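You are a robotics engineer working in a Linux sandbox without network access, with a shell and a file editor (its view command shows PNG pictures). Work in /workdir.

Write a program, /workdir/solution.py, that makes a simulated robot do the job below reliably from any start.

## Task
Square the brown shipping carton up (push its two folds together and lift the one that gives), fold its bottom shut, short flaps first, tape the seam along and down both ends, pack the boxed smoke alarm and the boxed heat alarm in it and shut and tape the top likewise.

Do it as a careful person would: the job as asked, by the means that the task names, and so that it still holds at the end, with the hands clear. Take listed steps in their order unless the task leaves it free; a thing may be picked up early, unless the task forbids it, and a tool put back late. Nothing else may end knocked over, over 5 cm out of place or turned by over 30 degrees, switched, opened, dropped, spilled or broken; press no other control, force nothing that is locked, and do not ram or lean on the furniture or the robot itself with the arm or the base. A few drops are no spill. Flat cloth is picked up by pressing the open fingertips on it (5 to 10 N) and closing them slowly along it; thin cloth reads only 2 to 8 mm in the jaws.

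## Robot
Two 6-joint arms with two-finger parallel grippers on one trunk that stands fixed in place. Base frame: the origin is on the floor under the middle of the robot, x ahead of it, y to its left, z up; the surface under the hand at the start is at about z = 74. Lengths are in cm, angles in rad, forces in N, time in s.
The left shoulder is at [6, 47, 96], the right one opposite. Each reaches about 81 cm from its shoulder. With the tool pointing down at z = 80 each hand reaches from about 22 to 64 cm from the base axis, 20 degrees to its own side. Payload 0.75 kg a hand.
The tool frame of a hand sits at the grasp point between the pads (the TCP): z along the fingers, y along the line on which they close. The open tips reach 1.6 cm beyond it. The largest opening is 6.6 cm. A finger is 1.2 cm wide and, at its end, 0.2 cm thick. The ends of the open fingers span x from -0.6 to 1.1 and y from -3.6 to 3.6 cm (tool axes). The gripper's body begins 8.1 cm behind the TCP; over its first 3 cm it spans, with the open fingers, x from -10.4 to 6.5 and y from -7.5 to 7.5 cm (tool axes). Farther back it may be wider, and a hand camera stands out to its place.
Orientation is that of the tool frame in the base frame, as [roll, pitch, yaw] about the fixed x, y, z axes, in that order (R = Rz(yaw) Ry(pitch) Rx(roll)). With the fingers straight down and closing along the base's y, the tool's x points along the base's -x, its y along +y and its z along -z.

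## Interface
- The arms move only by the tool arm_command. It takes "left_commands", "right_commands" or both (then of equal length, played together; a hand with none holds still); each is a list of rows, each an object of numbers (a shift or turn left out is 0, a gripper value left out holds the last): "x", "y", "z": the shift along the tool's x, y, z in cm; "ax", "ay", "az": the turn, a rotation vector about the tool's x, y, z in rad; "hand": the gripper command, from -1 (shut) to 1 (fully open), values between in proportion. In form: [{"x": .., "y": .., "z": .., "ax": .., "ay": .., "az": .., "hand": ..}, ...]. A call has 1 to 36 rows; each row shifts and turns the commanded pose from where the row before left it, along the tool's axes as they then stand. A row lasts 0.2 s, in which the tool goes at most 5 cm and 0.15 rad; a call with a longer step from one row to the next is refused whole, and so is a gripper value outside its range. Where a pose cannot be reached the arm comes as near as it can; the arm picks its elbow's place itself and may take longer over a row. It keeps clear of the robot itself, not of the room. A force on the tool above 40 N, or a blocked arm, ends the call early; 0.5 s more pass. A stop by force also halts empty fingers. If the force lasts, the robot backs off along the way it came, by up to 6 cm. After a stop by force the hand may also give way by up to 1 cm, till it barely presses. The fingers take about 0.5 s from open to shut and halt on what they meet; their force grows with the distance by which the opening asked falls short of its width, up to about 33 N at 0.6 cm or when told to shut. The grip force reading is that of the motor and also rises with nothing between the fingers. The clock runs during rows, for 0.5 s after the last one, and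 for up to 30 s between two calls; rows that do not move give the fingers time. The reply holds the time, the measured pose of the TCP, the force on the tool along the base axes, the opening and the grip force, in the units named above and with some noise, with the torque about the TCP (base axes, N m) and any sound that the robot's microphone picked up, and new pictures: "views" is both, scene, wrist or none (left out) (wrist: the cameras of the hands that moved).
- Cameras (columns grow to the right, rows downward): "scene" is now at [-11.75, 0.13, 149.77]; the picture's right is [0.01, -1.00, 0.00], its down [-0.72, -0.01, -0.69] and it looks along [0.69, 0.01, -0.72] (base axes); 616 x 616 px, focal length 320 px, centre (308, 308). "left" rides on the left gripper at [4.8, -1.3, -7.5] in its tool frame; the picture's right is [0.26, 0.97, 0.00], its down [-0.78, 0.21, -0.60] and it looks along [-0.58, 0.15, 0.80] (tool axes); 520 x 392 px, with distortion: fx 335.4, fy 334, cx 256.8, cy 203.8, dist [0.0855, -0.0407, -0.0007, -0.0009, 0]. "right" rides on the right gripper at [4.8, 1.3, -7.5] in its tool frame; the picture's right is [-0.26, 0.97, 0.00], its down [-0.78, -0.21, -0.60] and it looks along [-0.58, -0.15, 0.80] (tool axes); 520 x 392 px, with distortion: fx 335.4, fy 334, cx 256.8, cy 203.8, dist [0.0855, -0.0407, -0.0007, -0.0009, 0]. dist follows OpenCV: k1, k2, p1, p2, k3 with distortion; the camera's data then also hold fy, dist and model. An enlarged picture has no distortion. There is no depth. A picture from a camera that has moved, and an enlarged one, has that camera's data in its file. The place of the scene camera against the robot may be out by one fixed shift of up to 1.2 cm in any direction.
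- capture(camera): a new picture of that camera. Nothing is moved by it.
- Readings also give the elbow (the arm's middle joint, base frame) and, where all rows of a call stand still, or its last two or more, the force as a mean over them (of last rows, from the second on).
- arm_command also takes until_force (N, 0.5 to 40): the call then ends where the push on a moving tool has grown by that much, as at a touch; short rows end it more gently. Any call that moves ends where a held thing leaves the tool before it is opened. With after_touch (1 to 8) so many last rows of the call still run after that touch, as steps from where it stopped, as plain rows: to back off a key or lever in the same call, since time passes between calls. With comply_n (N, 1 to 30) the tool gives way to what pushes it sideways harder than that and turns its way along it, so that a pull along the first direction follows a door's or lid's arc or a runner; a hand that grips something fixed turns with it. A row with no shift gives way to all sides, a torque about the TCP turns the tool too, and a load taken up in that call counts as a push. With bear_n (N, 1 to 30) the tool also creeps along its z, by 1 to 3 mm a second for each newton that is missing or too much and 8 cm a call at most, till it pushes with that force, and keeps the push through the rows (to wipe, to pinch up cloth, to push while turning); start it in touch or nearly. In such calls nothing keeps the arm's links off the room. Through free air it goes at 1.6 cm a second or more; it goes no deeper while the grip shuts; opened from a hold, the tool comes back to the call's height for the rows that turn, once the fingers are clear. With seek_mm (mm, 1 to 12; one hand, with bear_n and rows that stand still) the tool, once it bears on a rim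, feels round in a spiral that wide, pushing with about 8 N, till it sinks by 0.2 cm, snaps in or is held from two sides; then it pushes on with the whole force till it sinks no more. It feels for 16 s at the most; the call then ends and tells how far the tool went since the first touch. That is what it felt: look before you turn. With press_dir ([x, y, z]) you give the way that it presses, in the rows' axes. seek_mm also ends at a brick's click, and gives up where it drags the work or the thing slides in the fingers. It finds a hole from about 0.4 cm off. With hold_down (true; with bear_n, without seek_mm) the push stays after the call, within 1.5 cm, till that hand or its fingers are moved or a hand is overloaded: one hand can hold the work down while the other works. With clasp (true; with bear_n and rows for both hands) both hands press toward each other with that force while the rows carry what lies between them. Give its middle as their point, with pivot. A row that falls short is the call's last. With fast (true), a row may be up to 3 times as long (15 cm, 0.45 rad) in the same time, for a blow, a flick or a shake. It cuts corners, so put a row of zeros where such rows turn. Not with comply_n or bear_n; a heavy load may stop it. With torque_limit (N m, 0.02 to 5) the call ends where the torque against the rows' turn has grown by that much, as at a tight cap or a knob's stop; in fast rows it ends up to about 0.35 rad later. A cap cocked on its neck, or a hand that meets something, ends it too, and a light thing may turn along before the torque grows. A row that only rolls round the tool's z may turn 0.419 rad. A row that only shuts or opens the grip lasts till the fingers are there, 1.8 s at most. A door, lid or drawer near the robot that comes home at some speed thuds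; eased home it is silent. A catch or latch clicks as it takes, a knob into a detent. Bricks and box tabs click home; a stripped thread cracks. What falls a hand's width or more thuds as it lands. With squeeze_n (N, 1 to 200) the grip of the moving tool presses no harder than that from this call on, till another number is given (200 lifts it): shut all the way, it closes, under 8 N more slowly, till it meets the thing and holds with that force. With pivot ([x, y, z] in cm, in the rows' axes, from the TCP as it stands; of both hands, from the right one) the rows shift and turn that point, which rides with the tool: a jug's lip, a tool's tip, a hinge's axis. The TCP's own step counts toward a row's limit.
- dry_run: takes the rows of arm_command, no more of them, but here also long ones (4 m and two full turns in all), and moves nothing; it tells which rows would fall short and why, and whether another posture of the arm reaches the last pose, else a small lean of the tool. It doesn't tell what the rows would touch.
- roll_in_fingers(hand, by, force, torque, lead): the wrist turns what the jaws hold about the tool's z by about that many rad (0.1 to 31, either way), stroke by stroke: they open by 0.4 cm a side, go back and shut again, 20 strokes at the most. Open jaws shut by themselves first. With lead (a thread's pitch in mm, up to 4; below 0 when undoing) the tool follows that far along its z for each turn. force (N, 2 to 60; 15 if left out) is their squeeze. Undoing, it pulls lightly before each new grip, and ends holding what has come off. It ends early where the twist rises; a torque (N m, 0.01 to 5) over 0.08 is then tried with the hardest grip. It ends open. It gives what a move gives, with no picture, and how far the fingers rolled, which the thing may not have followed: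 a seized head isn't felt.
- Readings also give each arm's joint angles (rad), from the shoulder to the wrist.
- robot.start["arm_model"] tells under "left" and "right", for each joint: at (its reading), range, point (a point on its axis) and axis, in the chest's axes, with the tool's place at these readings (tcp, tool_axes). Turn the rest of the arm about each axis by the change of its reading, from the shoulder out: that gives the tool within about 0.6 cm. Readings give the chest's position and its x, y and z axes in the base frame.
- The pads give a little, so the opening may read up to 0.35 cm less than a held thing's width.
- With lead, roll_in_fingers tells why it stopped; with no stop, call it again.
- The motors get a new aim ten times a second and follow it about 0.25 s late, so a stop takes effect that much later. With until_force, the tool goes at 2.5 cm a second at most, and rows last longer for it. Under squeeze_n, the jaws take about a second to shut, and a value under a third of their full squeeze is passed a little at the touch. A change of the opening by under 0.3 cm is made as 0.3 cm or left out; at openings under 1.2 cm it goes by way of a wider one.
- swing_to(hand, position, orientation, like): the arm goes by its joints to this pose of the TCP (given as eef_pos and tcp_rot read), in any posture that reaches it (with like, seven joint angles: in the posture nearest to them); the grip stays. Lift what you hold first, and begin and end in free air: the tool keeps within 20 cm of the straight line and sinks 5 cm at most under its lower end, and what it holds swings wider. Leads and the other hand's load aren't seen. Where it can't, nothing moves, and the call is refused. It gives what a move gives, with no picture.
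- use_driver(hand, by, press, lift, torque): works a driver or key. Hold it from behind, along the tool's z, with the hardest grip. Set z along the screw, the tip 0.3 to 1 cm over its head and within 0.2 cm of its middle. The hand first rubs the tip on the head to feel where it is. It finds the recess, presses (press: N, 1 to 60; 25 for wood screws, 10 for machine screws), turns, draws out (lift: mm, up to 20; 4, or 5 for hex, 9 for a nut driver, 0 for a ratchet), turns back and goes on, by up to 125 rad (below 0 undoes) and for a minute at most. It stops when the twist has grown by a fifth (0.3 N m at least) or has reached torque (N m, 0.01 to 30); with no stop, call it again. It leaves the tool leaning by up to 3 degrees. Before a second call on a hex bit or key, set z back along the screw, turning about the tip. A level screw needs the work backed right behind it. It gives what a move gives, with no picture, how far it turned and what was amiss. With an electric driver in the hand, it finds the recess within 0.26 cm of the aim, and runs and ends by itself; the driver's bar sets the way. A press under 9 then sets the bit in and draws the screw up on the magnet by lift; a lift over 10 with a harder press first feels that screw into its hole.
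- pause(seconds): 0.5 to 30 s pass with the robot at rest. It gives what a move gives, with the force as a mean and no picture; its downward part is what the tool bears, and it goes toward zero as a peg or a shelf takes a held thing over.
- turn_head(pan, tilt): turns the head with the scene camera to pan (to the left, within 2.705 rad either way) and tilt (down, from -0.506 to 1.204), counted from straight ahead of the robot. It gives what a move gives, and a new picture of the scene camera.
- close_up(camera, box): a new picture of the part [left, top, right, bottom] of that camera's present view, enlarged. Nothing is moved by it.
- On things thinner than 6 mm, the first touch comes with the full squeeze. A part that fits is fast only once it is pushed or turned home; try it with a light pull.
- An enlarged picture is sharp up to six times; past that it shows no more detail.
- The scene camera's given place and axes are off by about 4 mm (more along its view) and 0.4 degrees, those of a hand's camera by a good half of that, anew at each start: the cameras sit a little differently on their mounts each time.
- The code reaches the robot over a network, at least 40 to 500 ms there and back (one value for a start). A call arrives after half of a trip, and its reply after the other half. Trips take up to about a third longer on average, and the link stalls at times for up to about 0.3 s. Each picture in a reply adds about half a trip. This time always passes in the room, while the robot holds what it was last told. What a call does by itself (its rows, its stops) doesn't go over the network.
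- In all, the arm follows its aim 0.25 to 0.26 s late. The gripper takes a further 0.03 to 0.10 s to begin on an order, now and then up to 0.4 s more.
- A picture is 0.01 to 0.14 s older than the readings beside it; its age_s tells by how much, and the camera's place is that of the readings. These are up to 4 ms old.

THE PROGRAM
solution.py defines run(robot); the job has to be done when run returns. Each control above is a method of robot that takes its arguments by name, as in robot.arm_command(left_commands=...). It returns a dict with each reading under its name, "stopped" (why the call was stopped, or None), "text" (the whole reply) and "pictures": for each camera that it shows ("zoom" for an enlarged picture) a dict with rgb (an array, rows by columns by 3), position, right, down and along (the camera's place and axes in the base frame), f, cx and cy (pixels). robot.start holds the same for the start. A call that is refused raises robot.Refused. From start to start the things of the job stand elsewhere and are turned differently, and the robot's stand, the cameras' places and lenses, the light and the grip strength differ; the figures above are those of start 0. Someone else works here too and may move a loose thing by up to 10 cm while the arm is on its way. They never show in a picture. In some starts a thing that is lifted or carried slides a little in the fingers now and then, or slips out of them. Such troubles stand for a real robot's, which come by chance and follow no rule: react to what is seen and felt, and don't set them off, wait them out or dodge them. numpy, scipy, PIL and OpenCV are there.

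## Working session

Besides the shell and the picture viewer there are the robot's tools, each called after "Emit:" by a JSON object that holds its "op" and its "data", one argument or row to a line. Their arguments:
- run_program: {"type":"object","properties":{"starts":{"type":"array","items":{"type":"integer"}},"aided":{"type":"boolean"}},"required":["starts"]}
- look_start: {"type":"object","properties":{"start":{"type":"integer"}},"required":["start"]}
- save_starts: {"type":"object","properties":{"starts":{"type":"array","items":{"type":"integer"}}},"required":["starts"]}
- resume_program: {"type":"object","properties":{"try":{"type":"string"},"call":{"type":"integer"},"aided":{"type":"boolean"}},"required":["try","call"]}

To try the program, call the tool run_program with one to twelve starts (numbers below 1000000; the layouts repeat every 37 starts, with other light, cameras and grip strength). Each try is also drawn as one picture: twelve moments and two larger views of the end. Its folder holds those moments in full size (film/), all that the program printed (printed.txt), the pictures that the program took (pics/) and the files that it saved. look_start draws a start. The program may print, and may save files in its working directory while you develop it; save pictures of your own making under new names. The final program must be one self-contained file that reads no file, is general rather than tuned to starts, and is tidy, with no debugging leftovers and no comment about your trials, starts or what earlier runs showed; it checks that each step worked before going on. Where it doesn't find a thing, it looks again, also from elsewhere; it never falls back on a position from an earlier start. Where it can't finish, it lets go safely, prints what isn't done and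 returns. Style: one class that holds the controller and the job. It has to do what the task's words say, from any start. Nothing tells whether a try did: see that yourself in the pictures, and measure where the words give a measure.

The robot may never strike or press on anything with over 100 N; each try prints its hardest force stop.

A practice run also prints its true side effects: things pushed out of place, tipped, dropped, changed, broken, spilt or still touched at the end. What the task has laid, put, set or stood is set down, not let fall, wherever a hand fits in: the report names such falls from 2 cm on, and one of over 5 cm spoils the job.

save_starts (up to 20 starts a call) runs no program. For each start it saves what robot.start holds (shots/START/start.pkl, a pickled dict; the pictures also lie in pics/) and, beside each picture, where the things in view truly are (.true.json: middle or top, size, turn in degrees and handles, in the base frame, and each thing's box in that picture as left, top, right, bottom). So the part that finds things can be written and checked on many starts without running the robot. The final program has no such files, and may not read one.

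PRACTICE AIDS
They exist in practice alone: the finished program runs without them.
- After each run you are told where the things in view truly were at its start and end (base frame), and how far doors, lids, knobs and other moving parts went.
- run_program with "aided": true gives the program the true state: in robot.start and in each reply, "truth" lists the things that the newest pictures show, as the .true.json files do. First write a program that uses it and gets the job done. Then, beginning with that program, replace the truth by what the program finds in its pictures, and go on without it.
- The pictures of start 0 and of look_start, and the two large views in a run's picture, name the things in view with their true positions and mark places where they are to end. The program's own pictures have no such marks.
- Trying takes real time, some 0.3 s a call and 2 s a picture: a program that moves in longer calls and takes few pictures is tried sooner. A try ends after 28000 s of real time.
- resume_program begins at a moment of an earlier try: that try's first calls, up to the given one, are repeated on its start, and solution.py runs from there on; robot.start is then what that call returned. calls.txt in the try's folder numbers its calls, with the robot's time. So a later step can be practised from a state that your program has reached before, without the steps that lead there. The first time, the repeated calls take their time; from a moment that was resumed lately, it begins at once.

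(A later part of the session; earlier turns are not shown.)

```bash
cd /workdir && cat x21.py; cat vs.py; for s in 182 183 184 186 188 197 201; do ls runs/180_start$s | tr '\n' ' '; echo; done
```

```text
def gun_now(job):
    job.look(); job.look(vec(45,-45,80), 40)
    t = job.robot.T.get('red tape gun')
    return '(%.0f %.0f %.0f|%s t%s)' % (*t['centre'], t['yaw'], t.get('tilt')) if t else 'unseen'

def custom(job):
    for i, (name, step) in enumerate(job.steps()[:5]):
        job.checkpoint('%d %s' % (i, name)); step()
    rng = np.random.default_rng(int(abs(job.robot.start['left_eef_pos'][0]) * 1000) + SEED)
    real, st = job.play, {'left': None, 'rows': 0}
    def play(steps):
        n = len(steps.get('right', []))
        if job.gripping == 'right' and n and not job.aim['right'].jaw:
            st['rows'] += n
            if st['left'] is not None:
                if st['left'] < n:
                    k, st['left'] = st['left'], None
                    if k: real({h: s[:k] for h, s in steps.items()})
                    log('  drop at', job.robot.n, job.measured('right').pos.round(), loud=True)
                    job.release('right', 4.5); job.robot.pause(seconds=1.0)
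                    job.checkpoint('dropped'); job.look(vec(45,-40,80), 42); job.save('dropped')
                    raise Trouble('a thing slipped out of the fingers')
                st['left'] -= n
        real(steps)
    job.play = play
    def trial():
        job.slide(TAPING, 'bottom'); job.hold_shut('bottom')
        job.take_gun(job.ready_gun()); job.measure_gun()
        start = job.rolling(-END - ROLLER - 3, 3, 0)
        job.travel(right=start.shifted(vec(-3, -10, 0))); job.move(2.0, right=start)
        keep, st['left'] = st['left'], None
        job.move(right=start.shifted(vec(-3, -10, 0))); job.move(right=start.shifted(vec(-3, -10, 12)))
        job.lift(5, 'left'); job.go_home('left'); job.move(right=job.rolling(0, 8, 30))
        st['left'] = keep
        job.return_gun(); job.tidy_gun()
    for i in range(DROPS):
        st['left'], st['rows'], n0 = int(rng.integers(8, 112)), 0, job.robot.n
        try: job.persist(trial, tries=8)
        except Trouble as t:
            log('DROP', i, 'FAILED', t, job.robot.n - n0, 'calls', gun_now(job), loud=True); job.save('failed'); return
        log('DROP', i, 'ok', job.robot.n - n0, 'calls', 'rows', st['rows'], 'not dropped' if st['left'] is not None else '', loud=True)
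SEED, DROPS = 0, 6
QUIET = ('fallen', 'relay', 'HEARD', 'retry', 'TEXT')
import sys,glob,cv2,numpy as np
# vs.py cols size pattern... -> m.png
cols,size=int(sys.argv[1]),int(sys.argv[2]); ims=[]
for p in sys.argv[3:]:
    for f in sorted(glob.glob('runs/'+p+'*.png')):
        im=cv2.resize(cv2.imread(f),(size,size),interpolation=cv2.INTER_AREA); im=(255*(im/255.)**0.7).astype(np.uint8)
        cv2.putText(im,f.split('/')[-1][:-4],(3,14),0,0.45,(0,255,255),1); ims.append(im)
while len(ims)%cols: ims.append(ims[0]*0)
cv2.imwrite('m.png',np.vstack([np.hstack(ims[i:i+cols]) for i in range(0,len(ims),cols)]))
calls.txt cp_000_0_getting_ready.b64 cp_027_1_setting_the_boxes_aside.b64 cp_075_2_squaring_the_carton_up.b64 cp_126_3_standing_the_carton_bottom_up.b64 cp_140_4_folding_the_bottom_shut.b64 cp_204_dropped.b64 cp_348_dropped.b64 film film.png g006_tip.json g006_tip.png g008_tip.json g008_tip.png g010_tip.json g010_tip.png g012_tip.json g012_tip.png g014_tip.json g014_tip.png g016_tip.json g016_tip.png g018_tip.json g018_tip.png g020_tip.json g020_tip.png g022_tip.json g022_tip.png g024_tip.json g024_tip.png g027_tape_gun.json g027_tape_gun.png g029_smoke_alarm.json g029_smoke_alarm.png g031_heat_alarm.json g031_heat_alarm.png g052_smoke_alarm.json g052_smoke_alarm.png g054_heat_alarm.json g054_heat_alarm.png g073_smoke_alarm.json g073_smoke_alarm.png g075_heat_alarm.json g075_heat_alarm.png g077_carton.json g077_carton.png g080_still.json g080_still.png g089_carton.json g089_carton.png g093_still.json g093_still.png g106_carton.json g106_carton.png g109_carton.json g109_carton.png g126_carton.json g126_carton.png g130_carton.json g130_carton.png g133_still.json g133_still.png g135_still.json g135_still.png g141_carton.json g141_carton.png g145_still.json g145_still.png g173_carton.json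 g173_carton.png g174_carton.json g174_carton.png g177_still.json g177_still.png g183_carton.json g183_carton.png g188_still.json g188_still.png g190_carton.json g190_carton.png g192_tape_gun.json g192_tape_gun.png g197_still.json g197_still.png g205_dropped.json g205_dropped.png g206_retry.json g206_retry.png g215_carton.json g215_carton.png g220_still.json g220_still.png g222_carton.json g222_carton.png g236_still.json g236_still.png g273_tape_gun.json g273_tape_gun.png g277_still.json g277_still.png g285_gun_held.json g285_gun_held.png g306_tape_gun.json g306_tape_gun.png g307_carton.json g307_carton.png g310_still.json g310_still.png g316_carton.json g316_carton.png g322_still.json g322_still.png g324_carton.json g324_carton.png g326_tape_gun.json g326_tape_gun.png g330_still.json g330_still.png g338_gun_held.json g338_gun_held.png g349_dropped.json g349_dropped.png g350_retry.json g350_retry.png g355_carton.json g355_carton.png g360_still.json g360_still.png g362_carton.json g362_carton.png g376_still.json g376_still.png g378_retry.json g378_retry.png g388_carton.json g388_carton.png g393_still.json g393_still.png g395_carton.json g395_carton.png g410_still.json g410_still.png g412_retry.json g412_retry.png g422_carton.json g422_carton.png g425_still.json g425_still.png g431_carton.json g431_carton.png g437_still.json g437_still.png g439_carton.json g439_carton.png g453_still.json g453_still.png g455_retry.json g455_retry.png g465_carton.json g465_carton.png g470_still.json g470_still.png g472_carton.json g472_carton.png g487_still.json g487_still.png g489_retry.json g489_retry.png g499_carton.json g499_carton.png g502_still.json g502_still.png g508_carton.json g508_carton.png g514_still.json g514_still.png g516_carton.json g516_carton.png g529_still.json g529_still.png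 g531_retry.json g531_retry.png g541_carton.json g541_carton.png g547_still.json g547_still.png g549_carton.json g549_carton.png g562_still.json g562_still.png g564_retry.json g564_retry.png g574_carton.json g574_carton.png g577_still.json g577_still.png g583_carton.json g583_carton.png g587_still.json g587_still.png g589_carton.json g589_carton.png g604_still.json g604_still.png g606_retry.json g606_retry.png g608_failed.json g608_failed.png log.txt pics printed.txt solution.py 
calls.txt cp_000_0_getting_ready.b64 cp_027_1_setting_the_boxes_aside.b64 cp_075_2_squaring_the_carton_up.b64 cp_158_3_standing_the_carton_bottom_up.b64 cp_172_4_folding_the_bottom_shut.b64 cp_250_dropped.b64 cp_390_dropped.b64 film film.png g006_tip.json g006_tip.png g008_tip.json g008_tip.png g010_tip.json g010_tip.png g012_tip.json g012_tip.png g014_tip.json g014_tip.png g016_tip.json g016_tip.png g018_tip.json g018_tip.png g020_tip.json g020_tip.png g022_tip.json g022_tip.png g024_tip.json g024_tip.png g027_tape_gun.json g027_tape_gun.png g029_smoke_alarm.json g029_smoke_alarm.png g031_heat_alarm.json g031_heat_alarm.png g051_smoke_alarm.json g051_smoke_alarm.png g053_heat_alarm.json g053_heat_alarm.png g073_smoke_alarm.json g073_smoke_alarm.png g075_heat_alarm.json g075_heat_alarm.png g077_carton.json g077_carton.png g081_still.json g081_still.png g090_carton.json g090_carton.png g095_still.json g095_still.png g108_carton.json g108_carton.png g109_retry.json g109_retry.png g119_carton.json g119_carton.png g125_still.json g125_still.png g139_carton.json g139_carton.png g142_carton.json g142_carton.png g158_carton.json g158_carton.png g162_carton.json g162_carton.png g165_still.json g165_still.png g167_still.json g167_still.png g173_carton.json g173_carton.png g179_still.json g179_still.png g207_carton.json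 g207_carton.png g208_carton.json g208_carton.png g211_still.json g211_still.png g217_carton.json g217_carton.png g223_still.json g223_still.png g225_carton.json g225_carton.png g227_tape_gun.json g227_tape_gun.png g234_still.json g234_still.png g240_gun_held.json g240_gun_held.png g251_dropped.json g251_dropped.png g252_retry.json g252_retry.png g257_carton.json g257_carton.png g259_carton.json g259_carton.png g262_still.json g262_still.png g268_carton.json g268_carton.png g274_still.json g274_still.png g276_carton.json g276_carton.png g290_still.json g290_still.png g326_tape_gun.json g326_tape_gun.png g331_still.json g331_still.png g339_gun_held.json g339_gun_held.png g363_tape_gun.json g363_tape_gun.png g364_carton.json g364_carton.png g369_still.json g369_still.png g371_carton.json g371_carton.png g373_tape_gun.json g373_tape_gun.png g378_still.json g378_still.png g386_gun_held.json g386_gun_held.png g391_dropped.json g391_dropped.png g392_retry.json g392_retry.png g401_carton.json g401_carton.png g406_still.json g406_still.png g408_carton.json g408_carton.png g420_tape_gun.json g420_tape_gun.png g424_still.json g424_still.png g425_retry.json g425_retry.png g434_carton.json g434_carton.png g437_still.json g437_still.png g443_carton.json g443_carton.png g449_still.json g449_still.png g451_carton.json g451_carton.png g463_retry.json g463_retry.png g471_carton.json g471_carton.png g477_still.json g477_still.png g479_carton.json g479_carton.png g491_tape_gun.json g491_tape_gun.png g496_still.json g496_still.png g497_retry.json g497_retry.png g506_carton.json g506_carton.png g509_still.json g509_still.png g515_carton.json g515_carton.png g521_still.json g521_still.png g523_carton.json g523_carton.png g535_retry.json g535_retry.png g543_carton.json g543_carton.png g548_still.json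 g548_still.png g550_carton.json g550_carton.png g562_retry.json g562_retry.png g570_carton.json g570_carton.png g573_still.json g573_still.png g579_carton.json g579_carton.png g583_still.json g583_still.png g585_carton.json g585_carton.png g597_retry.json g597_retry.png g605_carton.json g605_carton.png g611_still.json g611_still.png g613_carton.json g613_carton.png g625_retry.json g625_retry.png g627_failed.json g627_failed.png log.txt pics printed.txt solution.py 
calls.txt cp_000_0_getting_ready.b64 cp_027_1_setting_the_boxes_aside.b64 cp_076_2_squaring_the_carton_up.b64 cp_130_3_standing_the_carton_bottom_up.b64 cp_144_4_folding_the_bottom_shut.b64 cp_219_dropped.b64 film film.png g006_tip.json g006_tip.png g008_tip.json g008_tip.png g010_tip.json g010_tip.png g012_tip.json g012_tip.png g014_tip.json g014_tip.png g016_tip.json g016_tip.png g018_tip.json g018_tip.png g020_tip.json g020_tip.png g022_tip.json g022_tip.png g024_tip.json g024_tip.png g027_tape_gun.json g027_tape_gun.png g029_smoke_alarm.json g029_smoke_alarm.png g031_heat_alarm.json g031_heat_alarm.png g050_smoke_alarm.json g050_smoke_alarm.png g052_heat_alarm.json g052_heat_alarm.png g074_smoke_alarm.json g074_smoke_alarm.png g076_heat_alarm.json g076_heat_alarm.png g078_carton.json g078_carton.png g082_still.json g082_still.png g093_carton.json g093_carton.png g097_still.json g097_still.png g111_carton.json g111_carton.png g114_carton.json g114_carton.png g130_carton.json g130_carton.png g134_carton.json g134_carton.png g137_still.json g137_still.png g139_still.json g139_still.png g145_carton.json g145_carton.png g151_still.json g151_still.png g177_carton.json g177_carton.png g178_carton.json g178_carton.png g181_still.json g181_still.png g187_carton.json g187_carton.png g193_still.json g193_still.png g195_carton.json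 g195_carton.png g197_tape_gun.json g197_tape_gun.png g202_still.json g202_still.png g210_gun_held.json g210_gun_held.png g220_dropped.json g220_dropped.png g221_retry.json g221_retry.png g226_carton.json g226_carton.png g232_still.json g232_still.png g234_carton.json g234_carton.png g246_tape_gun.json g246_tape_gun.png g248_tape_gun.json g248_tape_gun.png g255_tape_gun.json g255_tape_gun.png g256_retry.json g256_retry.png g261_carton.json g261_carton.png g267_still.json g267_still.png g269_carton.json g269_carton.png g281_tape_gun.json g281_tape_gun.png g283_tape_gun.json g283_tape_gun.png g290_tape_gun.json g290_tape_gun.png g291_retry.json g291_retry.png g296_carton.json g296_carton.png g299_still.json g299_still.png g305_carton.json g305_carton.png g311_still.json g311_still.png g313_carton.json g313_carton.png g325_tape_gun.json g325_tape_gun.png g327_tape_gun.json g327_tape_gun.png g334_tape_gun.json g334_tape_gun.png g335_retry.json g335_retry.png g340_carton.json g340_carton.png g345_still.json g345_still.png g347_carton.json g347_carton.png g359_tape_gun.json g359_tape_gun.png g361_tape_gun.json g361_tape_gun.png g368_tape_gun.json g368_tape_gun.png g369_retry.json g369_retry.png g374_carton.json g374_carton.png g377_still.json g377_still.png g383_carton.json g383_carton.png g388_still.json g388_still.png g390_carton.json g390_carton.png g402_tape_gun.json g402_tape_gun.png g404_tape_gun.json g404_tape_gun.png g411_tape_gun.json g411_tape_gun.png g412_retry.json g412_retry.png g417_carton.json g417_carton.png g422_still.json g422_still.png g424_carton.json g424_carton.png g436_tape_gun.json g436_tape_gun.png g438_tape_gun.json g438_tape_gun.png g445_tape_gun.json g445_tape_gun.png g446_retry.json g446_retry.png g451_carton.json g451_carton.png g454_still.json g454_still.png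 g460_carton.json g460_carton.png g466_still.json g466_still.png g468_carton.json g468_carton.png g480_tape_gun.json g480_tape_gun.png g482_tape_gun.json g482_tape_gun.png g489_tape_gun.json g489_tape_gun.png g490_retry.json g490_retry.png g492_failed.json g492_failed.png log.txt pics printed.txt solution.py 
calls.txt cp_000_0_getting_ready.b64 cp_027_1_setting_the_boxes_aside.b64 cp_070_2_squaring_the_carton_up.b64 cp_122_3_standing_the_carton_bottom_up.b64 cp_135_4_folding_the_bottom_shut.b64 cp_211_dropped.b64 film film.png g006_tip.json g006_tip.png g008_tip.json g008_tip.png g010_tip.json g010_tip.png g012_tip.json g012_tip.png g014_tip.json g014_tip.png g016_tip.json g016_tip.png g018_tip.json g018_tip.png g020_tip.json g020_tip.png g022_tip.json g022_tip.png g024_tip.json g024_tip.png g027_tape_gun.json g027_tape_gun.png g029_smoke_alarm.json g029_smoke_alarm.png g031_heat_alarm.json g031_heat_alarm.png g048_smoke_alarm.json g048_smoke_alarm.png g050_heat_alarm.json g050_heat_alarm.png g068_smoke_alarm.json g068_smoke_alarm.png g070_heat_alarm.json g070_heat_alarm.png g072_carton.json g072_carton.png g078_still.json g078_still.png g089_carton.json g089_carton.png g093_still.json g093_still.png g104_carton.json g104_carton.png g107_carton.json g107_carton.png g122_carton.json g122_carton.png g124_carton.json g124_carton.png g127_still.json g127_still.png g130_still.json g130_still.png g136_carton.json g136_carton.png g141_still.json g141_still.png g170_carton.json g170_carton.png g171_carton.json g171_carton.png g174_still.json g174_still.png g180_carton.json g180_carton.png g185_still.json g185_still.png g187_carton.json g187_carton.png g189_tape_gun.json g189_tape_gun.png g195_still.json g195_still.png g201_gun_held.json g201_gun_held.png g212_dropped.json g212_dropped.png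 g213_retry.json g213_retry.png g218_carton.json g218_carton.png g224_still.json g224_still.png g226_carton.json g226_carton.png g238_tape_gun.json g238_tape_gun.png g240_tape_gun.json g240_tape_gun.png g244_tape_gun.json g244_tape_gun.png g248_tape_gun.json g248_tape_gun.png g249_retry.json g249_retry.png g254_carton.json g254_carton.png g258_still.json g258_still.png g260_carton.json g260_carton.png g272_tape_gun.json g272_tape_gun.png g274_tape_gun.json g274_tape_gun.png g278_tape_gun.json g278_tape_gun.png g282_tape_gun.json g282_tape_gun.png g283_retry.json g283_retry.png g288_carton.json g288_carton.png g291_still.json g291_still.png g297_carton.json g297_carton.png g303_still.json g303_still.png g305_carton.json g305_carton.png g317_tape_gun.json g317_tape_gun.png g319_tape_gun.json g319_tape_gun.png g323_tape_gun.json g323_tape_gun.png g327_tape_gun.json g327_tape_gun.png g328_retry.json g328_retry.png g333_carton.json g333_carton.png g338_still.json g338_still.png g340_carton.json g340_carton.png g352_tape_gun.json g352_tape_gun.png g354_tape_gun.json g354_tape_gun.png g358_tape_gun.json g358_tape_gun.png g362_tape_gun.json g362_tape_gun.png g363_retry.json g363_retry.png g368_carton.json g368_carton.png g371_still.json g371_still.png g377_carton.json g377_carton.png g383_still.json g383_still.png g385_carton.json g385_carton.png g397_retry.json g397_retry.png g405_carton.json g405_carton.png g410_still.json g410_still.png g412_carton.json g412_carton.png g424_tape_gun.json g424_tape_gun.png g426_tape_gun.json g426_tape_gun.png g430_tape_gun.json g430_tape_gun.png g434_tape_gun.json g434_tape_gun.png g435_retry.json g435_retry.png g440_carton.json g440_carton.png g443_still.json g443_still.png g449_carton.json g449_carton.png g455_still.json g455_still.png g457_carton.json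 g457_carton.png g469_tape_gun.json g469_tape_gun.png g471_tape_gun.json g471_tape_gun.png g475_tape_gun.json g475_tape_gun.png g479_tape_gun.json g479_tape_gun.png g480_retry.json g480_retry.png g482_failed.json g482_failed.png log.txt pics printed.txt solution.py 
< truncated 950 characters >rton.json g108_carton.png g123_carton.json g123_carton.png g125_carton.json g125_carton.png g128_still.json g128_still.png g133_still.json g133_still.png g139_carton.json g139_carton.png g145_still.json g145_still.png g169_carton.json g169_carton.png g170_carton.json g170_carton.png g173_still.json g173_still.png g179_carton.json g179_carton.png g184_still.json g184_still.png g186_carton.json g186_carton.png g188_tape_gun.json g188_tape_gun.png g194_still.json g194_still.png g203_dropped.json g203_dropped.png g204_retry.json g204_retry.png g213_carton.json g213_carton.png g217_still.json g217_still.png g219_carton.json g219_carton.png g235_still.json g235_still.png g237_retry.json g237_retry.png g247_carton.json g247_carton.png g250_still.json g250_still.png g256_carton.json g256_carton.png g259_still.json g259_still.png g261_carton.json g261_carton.png g275_still.json g275_still.png g277_retry.json g277_retry.png g287_carton.json g287_carton.png g290_still.json g290_still.png g292_carton.json g292_carton.png g305_still.json g305_still.png g307_retry.json g307_retry.png g317_carton.json g317_carton.png g320_still.json g320_still.png g326_carton.json g326_carton.png g329_still.json g329_still.png g331_carton.json g331_carton.png g344_still.json g344_still.png g346_retry.json g346_retry.png g356_carton.json g356_carton.png g360_still.json g360_still.png g362_carton.json g362_carton.png g376_still.json g376_still.png g378_retry.json g378_retry.png g388_carton.json g388_carton.png g391_still.json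 g391_still.png g397_carton.json g397_carton.png g403_still.json g403_still.png g405_carton.json g405_carton.png g418_still.json g418_still.png g420_retry.json g420_retry.png g430_carton.json g430_carton.png g436_still.json g436_still.png g438_carton.json g438_carton.png g452_still.json g452_still.png g454_retry.json g454_retry.png g456_failed.json g456_failed.png log.txt pics printed.txt solution.py 
calls.txt cp_000_0_getting_ready.b64 cp_027_1_setting_the_boxes_aside.b64 cp_075_2_squaring_the_carton_up.b64 cp_127_3_standing_the_carton_bottom_up.b64 cp_142_4_folding_the_bottom_shut.b64 cp_220_dropped.b64 cp_316_dropped.b64 cp_439_dropped.b64 film film.png g006_tip.json g006_tip.png g008_tip.json g008_tip.png g010_tip.json g010_tip.png g012_tip.json g012_tip.png g014_tip.json g014_tip.png g016_tip.json g016_tip.png g018_tip.json g018_tip.png g020_tip.json g020_tip.png g022_tip.json g022_tip.png g024_tip.json g024_tip.png g027_tape_gun.json g027_tape_gun.png g029_smoke_alarm.json g029_smoke_alarm.png g031_heat_alarm.json g031_heat_alarm.png g049_smoke_alarm.json g049_smoke_alarm.png g051_heat_alarm.json g051_heat_alarm.png g073_smoke_alarm.json g073_smoke_alarm.png g075_heat_alarm.json g075_heat_alarm.png g077_carton.json g077_carton.png g082_still.json g082_still.png g092_carton.json g092_carton.png g098_still.json g098_still.png g109_carton.json g109_carton.png g112_carton.json g112_carton.png g127_carton.json g127_carton.png g129_carton.json g129_carton.png g132_still.json g132_still.png g137_still.json g137_still.png g143_carton.json g143_carton.png g147_still.json g147_still.png g175_carton.json g175_carton.png g176_carton.json g176_carton.png g179_still.json g179_still.png g185_carton.json g185_carton.png g188_still.json g188_still.png g190_carton.json g190_carton.png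 g192_tape_gun.json g192_tape_gun.png g196_still.json g196_still.png g202_gun_held.json g202_gun_held.png g221_dropped.json g221_dropped.png g222_retry.json g222_retry.png g227_carton.json g227_carton.png g233_still.json g233_still.png g235_carton.json g235_carton.png g247_tape_gun.json g247_tape_gun.png g253_still.json g253_still.png g260_gun_held.json g260_gun_held.png g284_tape_gun.json g284_tape_gun.png g285_carton.json g285_carton.png g290_still.json g290_still.png g292_carton.json g292_carton.png g294_tape_gun.json g294_tape_gun.png g298_still.json g298_still.png g304_gun_held.json g304_gun_held.png g317_dropped.json g317_dropped.png g318_retry.json g318_retry.png g324_carton.json g324_carton.png g329_still.json g329_still.png g331_carton.json g331_carton.png g345_still.json g345_still.png g383_tape_gun.json g383_tape_gun.png g388_still.json g388_still.png g395_gun_held.json g395_gun_held.png g421_tape_gun.json g421_tape_gun.png g422_carton.json g422_carton.png g425_still.json g425_still.png g427_carton.json g427_carton.png g429_tape_gun.json g429_tape_gun.png g433_still.json g433_still.png g440_dropped.json g440_dropped.png g441_retry.json g441_retry.png g450_carton.json g450_carton.png g455_still.json g455_still.png g457_carton.json g457_carton.png g469_tape_gun.json g469_tape_gun.png g471_tape_gun.json g471_tape_gun.png g475_tape_gun.json g475_tape_gun.png g479_tape_gun.json g479_tape_gun.png g480_retry.json g480_retry.png g485_carton.json g485_carton.png g488_still.json g488_still.png g494_carton.json g494_carton.png g497_still.json g497_still.png g499_carton.json g499_carton.png g511_tape_gun.json g511_tape_gun.png g513_tape_gun.json g513_tape_gun.png g517_tape_gun.json g517_tape_gun.png g521_tape_gun.json g521_tape_gun.png g522_retry.json g522_retry.png g527_carton.json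 g527_carton.png g533_still.json g533_still.png g535_carton.json g535_carton.png g547_tape_gun.json g547_tape_gun.png g549_tape_gun.json g549_tape_gun.png g553_tape_gun.json g553_tape_gun.png g557_tape_gun.json g557_tape_gun.png g558_retry.json g558_retry.png g563_carton.json g563_carton.png g566_still.json g566_still.png g572_carton.json g572_carton.png g578_still.json g578_still.png g580_carton.json g580_carton.png g592_tape_gun.json g592_tape_gun.png g594_tape_gun.json g594_tape_gun.png g598_tape_gun.json g598_tape_gun.png g602_tape_gun.json g602_tape_gun.png g603_retry.json g603_retry.png g608_carton.json g608_carton.png g613_still.json g613_still.png g615_carton.json g615_carton.png g627_tape_gun.json g627_tape_gun.png g629_tape_gun.json g629_tape_gun.png g633_tape_gun.json g633_tape_gun.png g637_tape_gun.json g637_tape_gun.png g638_retry.json g638_retry.png g643_carton.json g643_carton.png g646_still.json g646_still.png g652_carton.json g652_carton.png g656_still.json g656_still.png g658_carton.json g658_carton.png g670_tape_gun.json g670_tape_gun.png g672_tape_gun.json g672_tape_gun.png g676_tape_gun.json g676_tape_gun.png g680_tape_gun.json g680_tape_gun.png g681_retry.json g681_retry.png g686_carton.json g686_carton.png g692_still.json g692_still.png g694_carton.json g694_carton.png g706_tape_gun.json g706_tape_gun.png g708_tape_gun.json g708_tape_gun.png g712_tape_gun.json g712_tape_gun.png g716_tape_gun.json g716_tape_gun.png g717_retry.json g717_retry.png g719_failed.json g719_failed.png log.txt pics printed.txt solution.py 
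calls.txt cp_000_0_getting_ready.b64 cp_027_1_setting_the_boxes_aside.b64 cp_071_2_squaring_the_carton_up.b64 cp_123_3_standing_the_carton_bottom_up.b64 cp_137_4_folding_the_bottom_shut.b64 cp_209_dropped.b64 cp_302_dropped.b64 cp_445_dropped.b64 cp_536_dropped.b64 cp_668_dropped.b64 cp_771_dropped.b64 film film.png g006_tip.json g006_tip.png g008_tip.json g008_tip.png g010_tip.json g010_tip.png g012_tip.json g012_tip.png g014_tip.json g014_tip.png g016_tip.json g016_tip.png g018_tip.json g018_tip.png g020_tip.json g020_tip.png g022_tip.json g022_tip.png g024_tip.json g024_tip.png g027_tape_gun.json g027_tape_gun.png g029_smoke_alarm.json g029_smoke_alarm.png g031_heat_alarm.json g031_heat_alarm.png g051_smoke_alarm.json g051_smoke_alarm.png g053_heat_alarm.json g053_heat_alarm.png g069_smoke_alarm.json g069_smoke_alarm.png g071_heat_alarm.json g071_heat_alarm.png g073_carton.json g073_carton.png g079_still.json g079_still.png g088_carton.json g088_carton.png g093_still.json g093_still.png g1001_tape_gun.json g1001_tape_gun.png g1003_tape_gun.json g1003_tape_gun.png g1010_tape_gun.json g1010_tape_gun.png g1011_retry.json g1011_retry.png g1016_carton.json g1016_carton.png g1022_still.json g1022_still.png g1024_carton.json g1024_carton.png g1036_tape_gun.json g1036_tape_gun.png g1038_tape_gun.json g1038_tape_gun.png g1045_tape_gun.json g1045_tape_gun.png g1046_retry.json g1046_retry.png g1048_failed.json g1048_failed.png g105_carton.json g105_carton.png g108_carton.json g108_carton.png g123_carton.json g123_carton.png g125_carton.json g125_carton.png g128_still.json g128_still.png g132_still.json g132_still.png g138_carton.json g138_carton.png g142_still.json g142_still.png g166_carton.json g166_carton.png g167_carton.json g167_carton.png g170_still.json g170_still.png g176_carton.json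 g176_carton.png g182_still.json g182_still.png g184_carton.json g184_carton.png g186_tape_gun.json g186_tape_gun.png g190_still.json g190_still.png g197_gun_held.json g197_gun_held.png g210_dropped.json g210_dropped.png g211_retry.json g211_retry.png g217_carton.json g217_carton.png g220_still.json g220_still.png g222_carton.json g222_carton.png g234_tape_gun.json g234_tape_gun.png g238_still.json g238_still.png g247_gun_held.json g247_gun_held.png g271_tape_gun.json g271_tape_gun.png g272_carton.json g272_carton.png g275_still.json g275_still.png g281_carton.json g281_carton.png g287_still.json g287_still.png g289_carton.json g289_carton.png g291_tape_gun.json g291_tape_gun.png g294_still.json g294_still.png g303_dropped.json g303_dropped.png g304_retry.json g304_retry.png g313_carton.json g313_carton.png g319_still.json g319_still.png g321_carton.json g321_carton.png g336_still.json g336_still.png g372_tape_gun.json g372_tape_gun.png g376_still.json g376_still.png g383_gun_held.json g383_gun_held.png g406_tape_gun.json g406_tape_gun.png g407_carton.json g407_carton.png g413_still.json g413_still.png g415_carton.json g415_carton.png g417_tape_gun.json g417_tape_gun.png g420_still.json g420_still.png g427_gun_held.json g427_gun_held.png g446_dropped.json g446_dropped.png g447_retry.json g447_retry.png g452_carton.json g452_carton.png g455_still.json g455_still.png g461_carton.json g461_carton.png g467_still.json g467_still.png g469_carton.json g469_carton.png g481_tape_gun.json g481_tape_gun.png g484_still.json g484_still.png g491_gun_held.json g491_gun_held.png g513_tape_gun.json g513_tape_gun.png g514_carton.json g514_carton.png g520_still.json g520_still.png g522_carton.json g522_carton.png g524_tape_gun.json g524_tape_gun.png g528_still.json g528_still.png g537_dropped.json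 g537_dropped.png g538_retry.json g538_retry.png g547_carton.json g547_carton.png g553_still.json g553_still.png g555_carton.json g555_carton.png g569_still.json g569_still.png g606_tape_gun.json g606_tape_gun.png g610_still.json g610_still.png g620_gun_held.json g620_gun_held.png g643_tape_gun.json g643_tape_gun.png g644_carton.json g644_carton.png g650_still.json g650_still.png g652_carton.json g652_carton.png g654_tape_gun.json g654_tape_gun.png g658_still.json g658_still.png g669_dropped.json g669_dropped.png g670_retry.json g670_retry.png g679_carton.json g679_carton.png g682_still.json g682_still.png g688_carton.json g688_carton.png g692_still.json g692_still.png g694_carton.json g694_carton.png g706_tape_gun.json g706_tape_gun.png g711_still.json g711_still.png g718_gun_held.json g718_gun_held.png g739_tape_gun.json g739_tape_gun.png g740_carton.json g740_carton.png g743_still.json g743_still.png g749_carton.json g749_carton.png g753_still.json g753_still.png g755_carton.json g755_carton.png g757_tape_gun.json g757_tape_gun.png g763_still.json g763_still.png g772_dropped.json g772_dropped.png g773_retry.json g773_retry.png g782_carton.json g782_carton.png g787_still.json g787_still.png g789_carton.json g789_carton.png g801_tape_gun.json g801_tape_gun.png g803_tape_gun.json g803_tape_gun.png g810_tape_gun.json g810_tape_gun.png g811_retry.json g811_retry.png g816_carton.json g816_carton.png g819_still.json g819_still.png g825_carton.json g825_carton.png g830_still.json g830_still.png g832_carton.json g832_carton.png g844_tape_gun.json g844_tape_gun.png g846_tape_gun.json g846_tape_gun.png g853_tape_gun.json g853_tape_gun.png g854_retry.json g854_retry.png g859_carton.json g859_carton.png g864_still.json g864_still.png g866_carton.json g866_carton.png g878_tape_gun.json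 g878_tape_gun.png g880_tape_gun.json g880_tape_gun.png g887_tape_gun.json g887_tape_gun.png g888_retry.json g888_retry.png g893_carton.json g893_carton.png g896_still.json g896_still.png g902_carton.json g902_carton.png g908_still.json g908_still.png g910_carton.json g910_carton.png g922_tape_gun.json g922_tape_gun.png g924_tape_gun.json g924_tape_gun.png g931_tape_gun.json g931_tape_gun.png g932_retry.json g932_retry.png g937_carton.json g937_carton.png g943_still.json g943_still.png g945_carton.json g945_carton.png g957_tape_gun.json g957_tape_gun.png g959_tape_gun.json g959_tape_gun.png g966_tape_gun.json g966_tape_gun.png g967_retry.json g967_retry.png g972_carton.json g972_carton.png g975_still.json g975_still.png g981_carton.json g981_carton.png g987_still.json g987_still.png g989_carton.json g989_carton.png log.txt pics printed.txt solution.py 
```

```bash
cd /workdir && python3 vs.py 4 450 180_start182/g349_dropped 180_start183/g391_dropped 180_start184/g220_dropped 180_start186/g212_dropped 180_start188/g203_dropped 180_start197/g440_dropped 180_start201/g772_dropped
```

```text
(no output)
```

View /workdir/m.png

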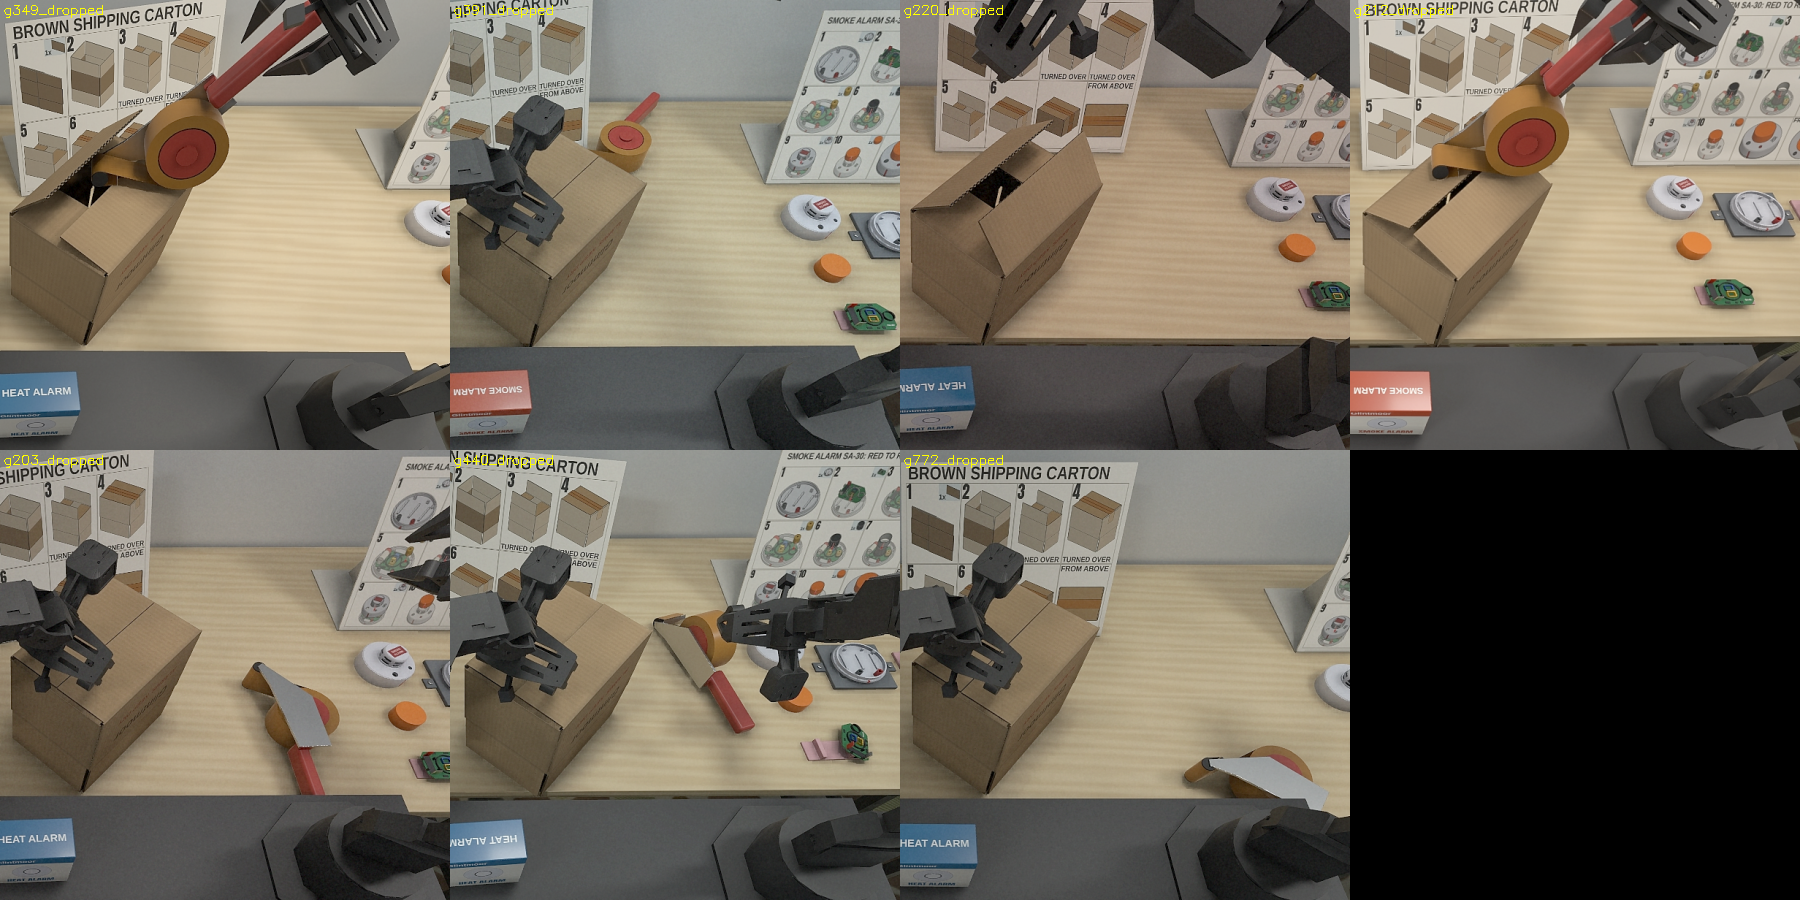

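```bash
cd /workdir && for s in 182 188 197 201; do echo == $s; awk '/drop at/{buf=""} {buf=buf"\n"$0} END{print buf}' runs/180_start$s/log.txt | grep -E "drop at|fallen|relay|retry|seen tape|FAILED" | cut -c1-200 | head -9; done; echo; grep -h " relay " runs/*/log.txt | cut -c1-90 | awk '{print $NF}' | sort -n | uniq -c | tr '\n' ' '
```

```text
== 182
  drop at 346 [ 41. -29. 115.]
350 retry trial a thing slipped out of the fingers  | (38.1 -14.1 88.9|50) wall 90 B 89 89 82 42 T 0 -0 1 2 gun x -2.7 tilt 80
370 fallen tape gun 0 (23.3 -51.7 74.0|67) 0.59 -0.05  
372 relay 0 0 0 0 -0.40  
378 retry trial a pose was out of reach  | (38.2 -14.0 88.9|51) wall 90 B 90 - 88 90 T 0 - 1 1
403 fallen tape gun 0 (23.3 -51.8 74.0|66) 0.59 -0.05  
405 relay 0 0 0 0 -0.40  
412 retry trial a pose was out of reach  | (37.3 -13.2 88.9|50) wall 90 B 90 - 88 90 T 0 - 1 1
447 fallen tape gun 0 (23.3 -51.7 74.0|66) 0.59 -0.05  
== 188
  drop at 200 [ 40. -52. 108.]
204 retry trial a thing slipped out of the fingers thud | (37.5 -14.9 88.9|46) wall 90 B 90 90 90 90 T 0 - 1 1
227 fallen tape gun 0 (33.4 -52.9 74.0|2) 0.82 0.22  
229 relay 0 20 0 0 0.04  
237 retry trial a pose was out of reach  | (36.8 -13.8 88.9|45) wall 90 B 90 90 90 90 T 0 - 1 1
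269 fallen tape gun 0 (33.4 -52.9 74.0|1) 0.82 0.22  
271 relay 0 20 0 0 0.04  
277 retry trial a pose was out of reach  | (37.3 -14.7 88.9|47) wall 90 B 90 90 90 90 T 0 - 1 1
300 fallen tape gun 0 (33.4 -52.9 74.0|1) 0.82 0.22  
== 197
  drop at 437 [ 46. -45.  91.]
441 retry trial a thing slipped out of the fingers  | (37.5 -15.4 88.9|49) wall 90 B 90 90 88 90 T 0 - 2 1
465 fallen tape gun 2 (50.7 -49.1 74.0|15) 0.35 0.26  
469 seen tape gun (53.6 -51.0 74.0|-10) 0.26  ERR 3.27 -1.78 -27.8
471 seen tape gun (53.5 -50.9 74.0|-9) 0.27  ERR 3.18 -1.70 -27.3
475 seen tape gun (53.5 -51.2 74.0|-10) 0.28  ERR 3.23 -1.97 -27.5
479 seen tape gun (53.4 -50.7 74.0|-8) 0.25  ERR 3.12 -1.51 -26.1
480 retry trial the tape gun was not found  | (36.5 -14.5 88.9|50) wall 90 B 90 90 88 90 T 0 - 2 1
507 fallen tape gun 2 (50.7 -49.0 74.0|16) 0.35 0.26  
== 201
  drop at 769 [ 38. -57. 109.]
773 retry trial a thing slipped out of the fingers thud | (37.6 -14.2 88.9|50) wall 90 B 90 90 90 90 T 0 - 1 1
797 fallen tape gun 0 (23.7 -57.3 74.0|234) 0.11 -0.11  
801 seen tape gun (14.8 9.6 74.0|93) 0.00  ERR -6.76 73.73 39.8
803 seen tape gun (9.4 -54.0 74.0|110) -0.08  ERR -12.16 10.09 57.2
806 seen tape gun 0  
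810 seen tape gun (13.7 -59.9 74.0|149) -0.11  ERR -7.91 4.19 96.5
811 retry trial the tape gun was not found  | (36.9 -13.3 88.9|49) wall 90 B 90 90 90 90 T 0 - 2 0
840 fallen tape gun 0 (23.8 -57.3 74.0|233) 0.11 -0.12  

      7 -0.40       2 0.04       5 0.05       1 0.06       2 0.09       1 0.14       1 0.15       4 0.17       3 0.19       9 0.21       5 0.22       2 0.23       6 0.24       3 0.27      10 0.30 
```

```bash
cd /workdir && cat src/z_dev.py x20.py gv2.py ed.py lint.py
```

```text
# ============================================================================ DEV
import sys, base64, json, pickle, time, traceback
np.set_printoptions(precision=2, suppress=True, linewidth=170)
STATE, FIRST, LAST, NOTES, LOUD = None, 0, 99, True, False
#CONFIG


def fmt(x):
    if isinstance(x, Place): return '(%.1f %.1f %.1f|%.0f)' % (*x.origin, x.yaw)
    if isinstance(x, (float, np.floating)): return '%.2f' % x
    return str(x)


QUIET = ()


def log(*a, loud=False):
    s = ' '.join(map(fmt, a)); open('log.txt', 'a').write(s + '\n')
    if (loud or LOUD) and not any(q in s for q in QUIET): print(s)


class Counting:
    def __init__(self, robot, n):
        self._r, self.n, self.start, self.Refused, self.heard, self.T, self.pic = robot, n, robot.start, robot.Refused, [], {}, None

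    def __getattr__(self, name):
        def call(**kw):
            self.n += 1
            r = getattr(self._r, name)(**kw)
            if r.get('pictures'):
                self.pic = next(iter(r['pictures'].values())); self.truth = r.get('truth') or []
                self.T = {t['name'].replace('brown shipping carton ', ''): t for t in self.truth}
            for l in r['text'].split('\n'):
                if l.startswith('heard'):
                    self.heard.append(l[7:])
                    if set(l[7:].replace(',', ' ').split()) - {'rip', 'snap'}: log('  HEARD', self.n, l[:100], loud=True)
                elif name not in ('dry_run', 'capture', 'close_up', 'turn_head') and not l.startswith(('hardest', 'stops so', 'time', 'left_', 'right_', 'chest', 'head', 'left joints', 'right joints', 'truth')) and l.strip():
                    log('  TEXT', self.n, l[:110], loud='left the tool' not in l)
            return r
        return call


def true_place(T, name, guess):
    if name in BOXES:
        t = T['boxed ' + name]; return Place(vec(*t['centre'][:2], t['foot_top_z'][0]), guess.yaw + wrap(t['yaw'] - guess.yaw, 180))
    if name == 'tape gun':
        t = T['red tape gun']; return Place(vec(*t['centre'][:2], TABLE), t['yaw'])
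    if name == 'carton' and guess.origin[2] > 75: return true_carton(T, guess)
    t = T['inside']; p = Place(vec(*t['top'][:2], TABLE), t['yaw'] + 90)
    return Place(p.at(5.7, -8.5, 0), p.yaw)


class Dev(CartonPacker):
    def save(self, tag, **more):
        cam, name = self.robot.pic, 'g%03d_%s' % (self.robot.n, tag.replace(' ', '_'))
        cv2.imwrite(name + '.png', cam['rgb'][:, :, ::-1])
        json.dump({k: (v.tolist() if hasattr(v, 'tolist') else v) for k, v in cam.items() if k != 'rgb'} | {'truth': self.robot.truth, 'corr': self.correction.tolist(), 'tint': self.table_tint.tolist(), 'read': {k: v for k, v in self.reply.items() if k.startswith(('left', 'right'))}} | more, open(name + '.json', 'w'))

    def state(self):
        T = self.robot.T; g = lambda n, k='now': T.get(n, {}).get(k)
        try: c = fmt(true_carton(T, self.carton))
        except Exception: c = ''
        r = lambda x: '-' if x is None else '%.0f' % x
        if 'back wall' in T and 'left wall' in T and abs(g('left wall', 'centre')[2] - 88.9) > 0.5 and (g('left bottom flap') or 0) < 5: c += ' %s %s' % (np.array(g('left wall', 'centre')), np.array(g('back wall', 'centre')))
        return f"| {c} wall {r(g('left wall'))} B {' '.join(r(g(n + ' bottom flap')) for n in ('left', 'right', 'front', 'back'))} T {' '.join(r(g(n + ' top flap')) for n in ('left', 'right', 'front', 'back'))}" + self.gun_state()

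    def gun_state(self):
        t = self.robot.T.get('red tape gun')
        if not t or t['centre'][2] < 82 or 'handles' not in t: return ''
        try: K = true_carton(self.robot.T, self.carton)
        except Exception: return ''
        c, h = K.local(np.array(t['centre']))[0], K.local(np.array(t['handles'][0]))[0]
        return ' gun x %.1f tilt %s' % (c + (c - h) * 1.5, t.get('tilt'))

    def note(self, tag, *a, loud=False):
        s = ''
        if tag == 'seen':
            if isinstance(a[1], Place):
                self.save(a[0], place=[*a[1].origin, a[1].yaw])
                try:
                    t = true_place(self.robot.T, a[0], a[1]); e = (a[1].origin - t.origin)[:2]; s = 'ERR %.2f %.2f %.1f' % (*e, wrap(a[1].yaw - t.yaw))
                    if a[0] in ('carton', 'lying carton'): s += ' ' + self.state()
                except Exception: pass
        elif tag in ('tip', 'box held', 'gun held'): self.save(tag, offset=[o.tolist() for o in self.offset.values()])
        elif tag == 'still': self.save(tag, place=[*a[0].origin, a[0].yaw])
        elif tag not in ('roll', 'calibrated') and not tag.startswith('q ') and (NOTES is True or any(tag.startswith(n) for n in NOTES) or tag in ('end', 'failed', 'retry')):
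            self.look(self.carton.origin if self.carton else vec(38, -10, 80), 30); self.save(tag); s = self.state()
        log(self.robot.n, tag, *a, ' '.join(self.robot.heard), s, loud=loud); self.robot.heard.clear()

    def checkpoint(self, tag):
        st = {k: v for k, v in self.__dict__.items() if k not in ('robot', 'reply', 'overview', 'put_back', 'gun_rest', 'rises', 'endings', 'seen', 'play')}
        plain = lambda v: ({'_t': type(v).__name__, 'v': tuple(v)} if isinstance(v, (Aim, Place)) else {k: plain(x) for k, x in v.items()} if isinstance(v, dict) else v)
        open('cp_%03d_%s.b64' % (self.robot.n, tag.replace(' ', '_')), 'wb').write(base64.b64encode(pickle.dumps((self.robot.n, plain(st)))))
        log('==', self.robot.n, 't=%.0f' % self.reply['time'], tag)


def true_carton(T, guess):
    yaws = [np.degrees(np.arctan2(t['axis'][1], t['axis'][0])) for n, t in T.items() if 'flap' in n and n[0] in 'fb']
    yaws = yaws or [np.degrees(np.arctan2(t['axis'][1], t['axis'][0])) + 90 for n, t in T.items() if 'flap' in n]
    yaw = guess.yaw + np.mean([wrap(y + 90 - guess.yaw, 180) for y in yaws])
    walls = {n: np.array(T[n]['centre']) for n in ('left wall', 'right wall', 'back wall', 'brown shipping carton') if n in T}
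    for a, b in (('left wall', 'right wall'), ('back wall', 'brown shipping carton')):
        if a in walls and b in walls: return Place((walls[a] + walls[b]) / 2, yaw)
    cs = []
    for n, w in walls.items():
        d = rz(yaw) @ (vec(0, 12.17, 0) if n[0] in 'lr' else vec(8.67, 0, 0))
        cs.append(min((w + d, w - d), key=lambda c: np.linalg.norm((c - guess.origin)[:2])))
    return Place(np.mean(cs, axis=0), yaw)


def run(robot):
    n, st = pickle.loads(base64.b64decode(STATE)) if STATE else (0, {})
    job = Dev(Counting(robot, n))
    rich = lambda v: ({'Aim': Aim, 'Place': Place}[v['_t']](*v['v']) if '_t' in v else {k: rich(x) for k, x in v.items()}) if isinstance(v, dict) else v
    job.__dict__.update(rich(st))
    if 'gun_rest' in st: job.gun_home = job.gun_rest
    try:
        if 'custom' in globals(): return custom(job)
        for i, (name, step) in enumerate(job.steps()):
            if FIRST <= i <= LAST:
                job.checkpoint('%d %s' % (i, name)); step()
        job.checkpoint('%d end' % (LAST + 1)); job.note('end', loud=True)
    except Exception:
        log('FAILED', repr(sys.exc_info()[1])[:200], [f'{f.name}:{f.lineno}' for f in traceback.extract_tb(sys.exc_info()[2])][1:], loud=True); job.note('failed', loud=True)
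def gun_log(job, tag):
    job.look(vec(52,-50,84), 30); job.save(tag)
    t = job.robot.T.get('red tape gun')
    if not t: return log(job.robot.n, tag, 'no gun', 'tcp', job.measured('right').pos, 'w', job.opening('right'), loud=True)
    log(job.robot.n, tag, np.array(t['centre']), 'yaw', t['yaw'], 'tilt', t.get('tilt'), 'handle', t.get('handles'), 'tcp', job.measured('right').pos, 'w', job.opening('right'), loud=True)

def wrap_calls(job):
    real = job.play
    def play(steps):
        try: real(steps)
        finally:
            if job.gripping: gun_log(job, 'play')
    job.play = play

def custom(job):
    job.robot.n = 278
    job.astray.add('tape gun')
    job.carton = Place(vec(36.6,-13.4,94.85),47)
    for h in SIDE: job.restart_from(h, job.reading(h)); job.jaw[h] = None
    job.swing('right', HOME['right'])
    gun_log(job, 'start')
    wrap_calls(job)
    gun = job.find_fallen('tape gun'); log('found', gun, job.seen['tape gun'][0].__name__, 'home', job.gun_home, loud=True)
    try: job.relay_gun(gun, -1)
    finally: gun_log(job, 'end')
from gv import *
import re
shapes=[flipped_gun_shape,*STANDING_GUNS,gun_shape]
cases=[(r,c,cr) for r,c,cr,_ in CASES]+[('175_start195',c,'176_start195') for c in (400,520,690)]+[('149_start97',461,'147_start97'),('149_start97',487,'147_start97'),('153_start97',474,'147_start97'),('153_start97',509,'147_start97'),('153_start97',547,'147_start97'),('154_start122',494,'154_start122'),('159_start146',493,'159_start146'),('172_start178',486,'172_start178'),('147_start90',267,'147_start90'),('146_start58',442,'146_start58')]
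for run,call,cr in cases:
    s,z=last_pair(run,call); cal=calib(cr); vs,vz=load(s,cal),load(z,cal); out=[]; t=time.time()
    for sh in shapes:
        g=vs.search(sh,GUN_SPOTS,range(0,360,30),[()])
        if not g: out.append('none'); continue
        p,share=vz.fit(sh,*g); out.append('(%.0f %.0f|%4.0f) %.2f'%(*g[0].origin[:2],g[0].yaw,share))
    print('%-14s'%run,call,' | '.join(out),'%.1fs'%(time.time()-t))
def sub(f,a,b,n=1):
    f='src/'+f+'.py'; s=open(f).read(); assert a in s,(f,a); open(f,'w').write(s.replace(a,b,n))
def between(f,a,b,new):
    f='src/'+f+'.py'; s=open(f).read(); i=s.index(a); j=s.index(b,i+1) if b else len(s); open(f,'w').write(s[:i]+new+s[j:])
import ast,re,collections
src=open('solution.py').read(); t=ast.parse(src)
words=collections.Counter(re.findall(r'[A-Za-z_]\w*',src))
defs=set()
for n in ast.walk(t):
    if isinstance(n,(ast.FunctionDef,ast.ClassDef)): defs.add(n.name)
    if isinstance(n,ast.alias): defs.add(n.asname or n.name)
for n in t.body:
    if isinstance(n,ast.Assign):
        for x in ast.walk(n.targets[0]):
            if isinstance(x,ast.Name): defs.add(x.id)
print('once:',[d for d in defs if words[d]<2])
for f in ast.walk(t):
    if isinstance(f,ast.FunctionDef):
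        st={n.id for n in ast.walk(f) if isinstance(n,ast.Name) and isinstance(n.ctx,ast.Store)}|{a.arg for a in f.args.args}
        ld={n.id for n in ast.walk(f) if isinstance(n,ast.Name) and isinstance(n.ctx,ast.Load)}
        u=st-ld-{'_','self','cls'}
        if u: print(f.name,u)
at={n.attr for n in ast.walk(t) if isinstance(n,ast.Attribute) and isinstance(n.ctx,ast.Store)}
al={n.attr for n in ast.walk(t) if isinstance(n,ast.Attribute) and isinstance(n.ctx,ast.Load)}
print('attrs',at-al)
```

```bash
cd /workdir && grep -h " fallen " runs/1[5-8]*/log.txt | sed -E 's/^[0-9]+ fallen //; s/\(.*\)//' | awk '{ if ($1=="tape") k="gun"$3; else k="box"; printf "%s %.1f %.1f\n", k, $4, $5}' | sort | uniq -c | column -c 160; grep -H " relay " runs/*/log.txt | awk '$NF<0.12' | cut -c1-80 | uniq -w 22
```

```text
runs/137_start43/log.txt:117 relay 0 20 0 0 0.09  
runs/138_start43/log.txt:148 relay 0 12 0 0 0.09  
runs/180_start182/log.txt:372 relay 0 0 0 0 -0.40  
runs/180_start183/log.txt:286 relay 180 27 0 0 0.06  
runs/180_start188/log.txt:229 relay 0 20 0 0 0.04  bash: column: command not found
```

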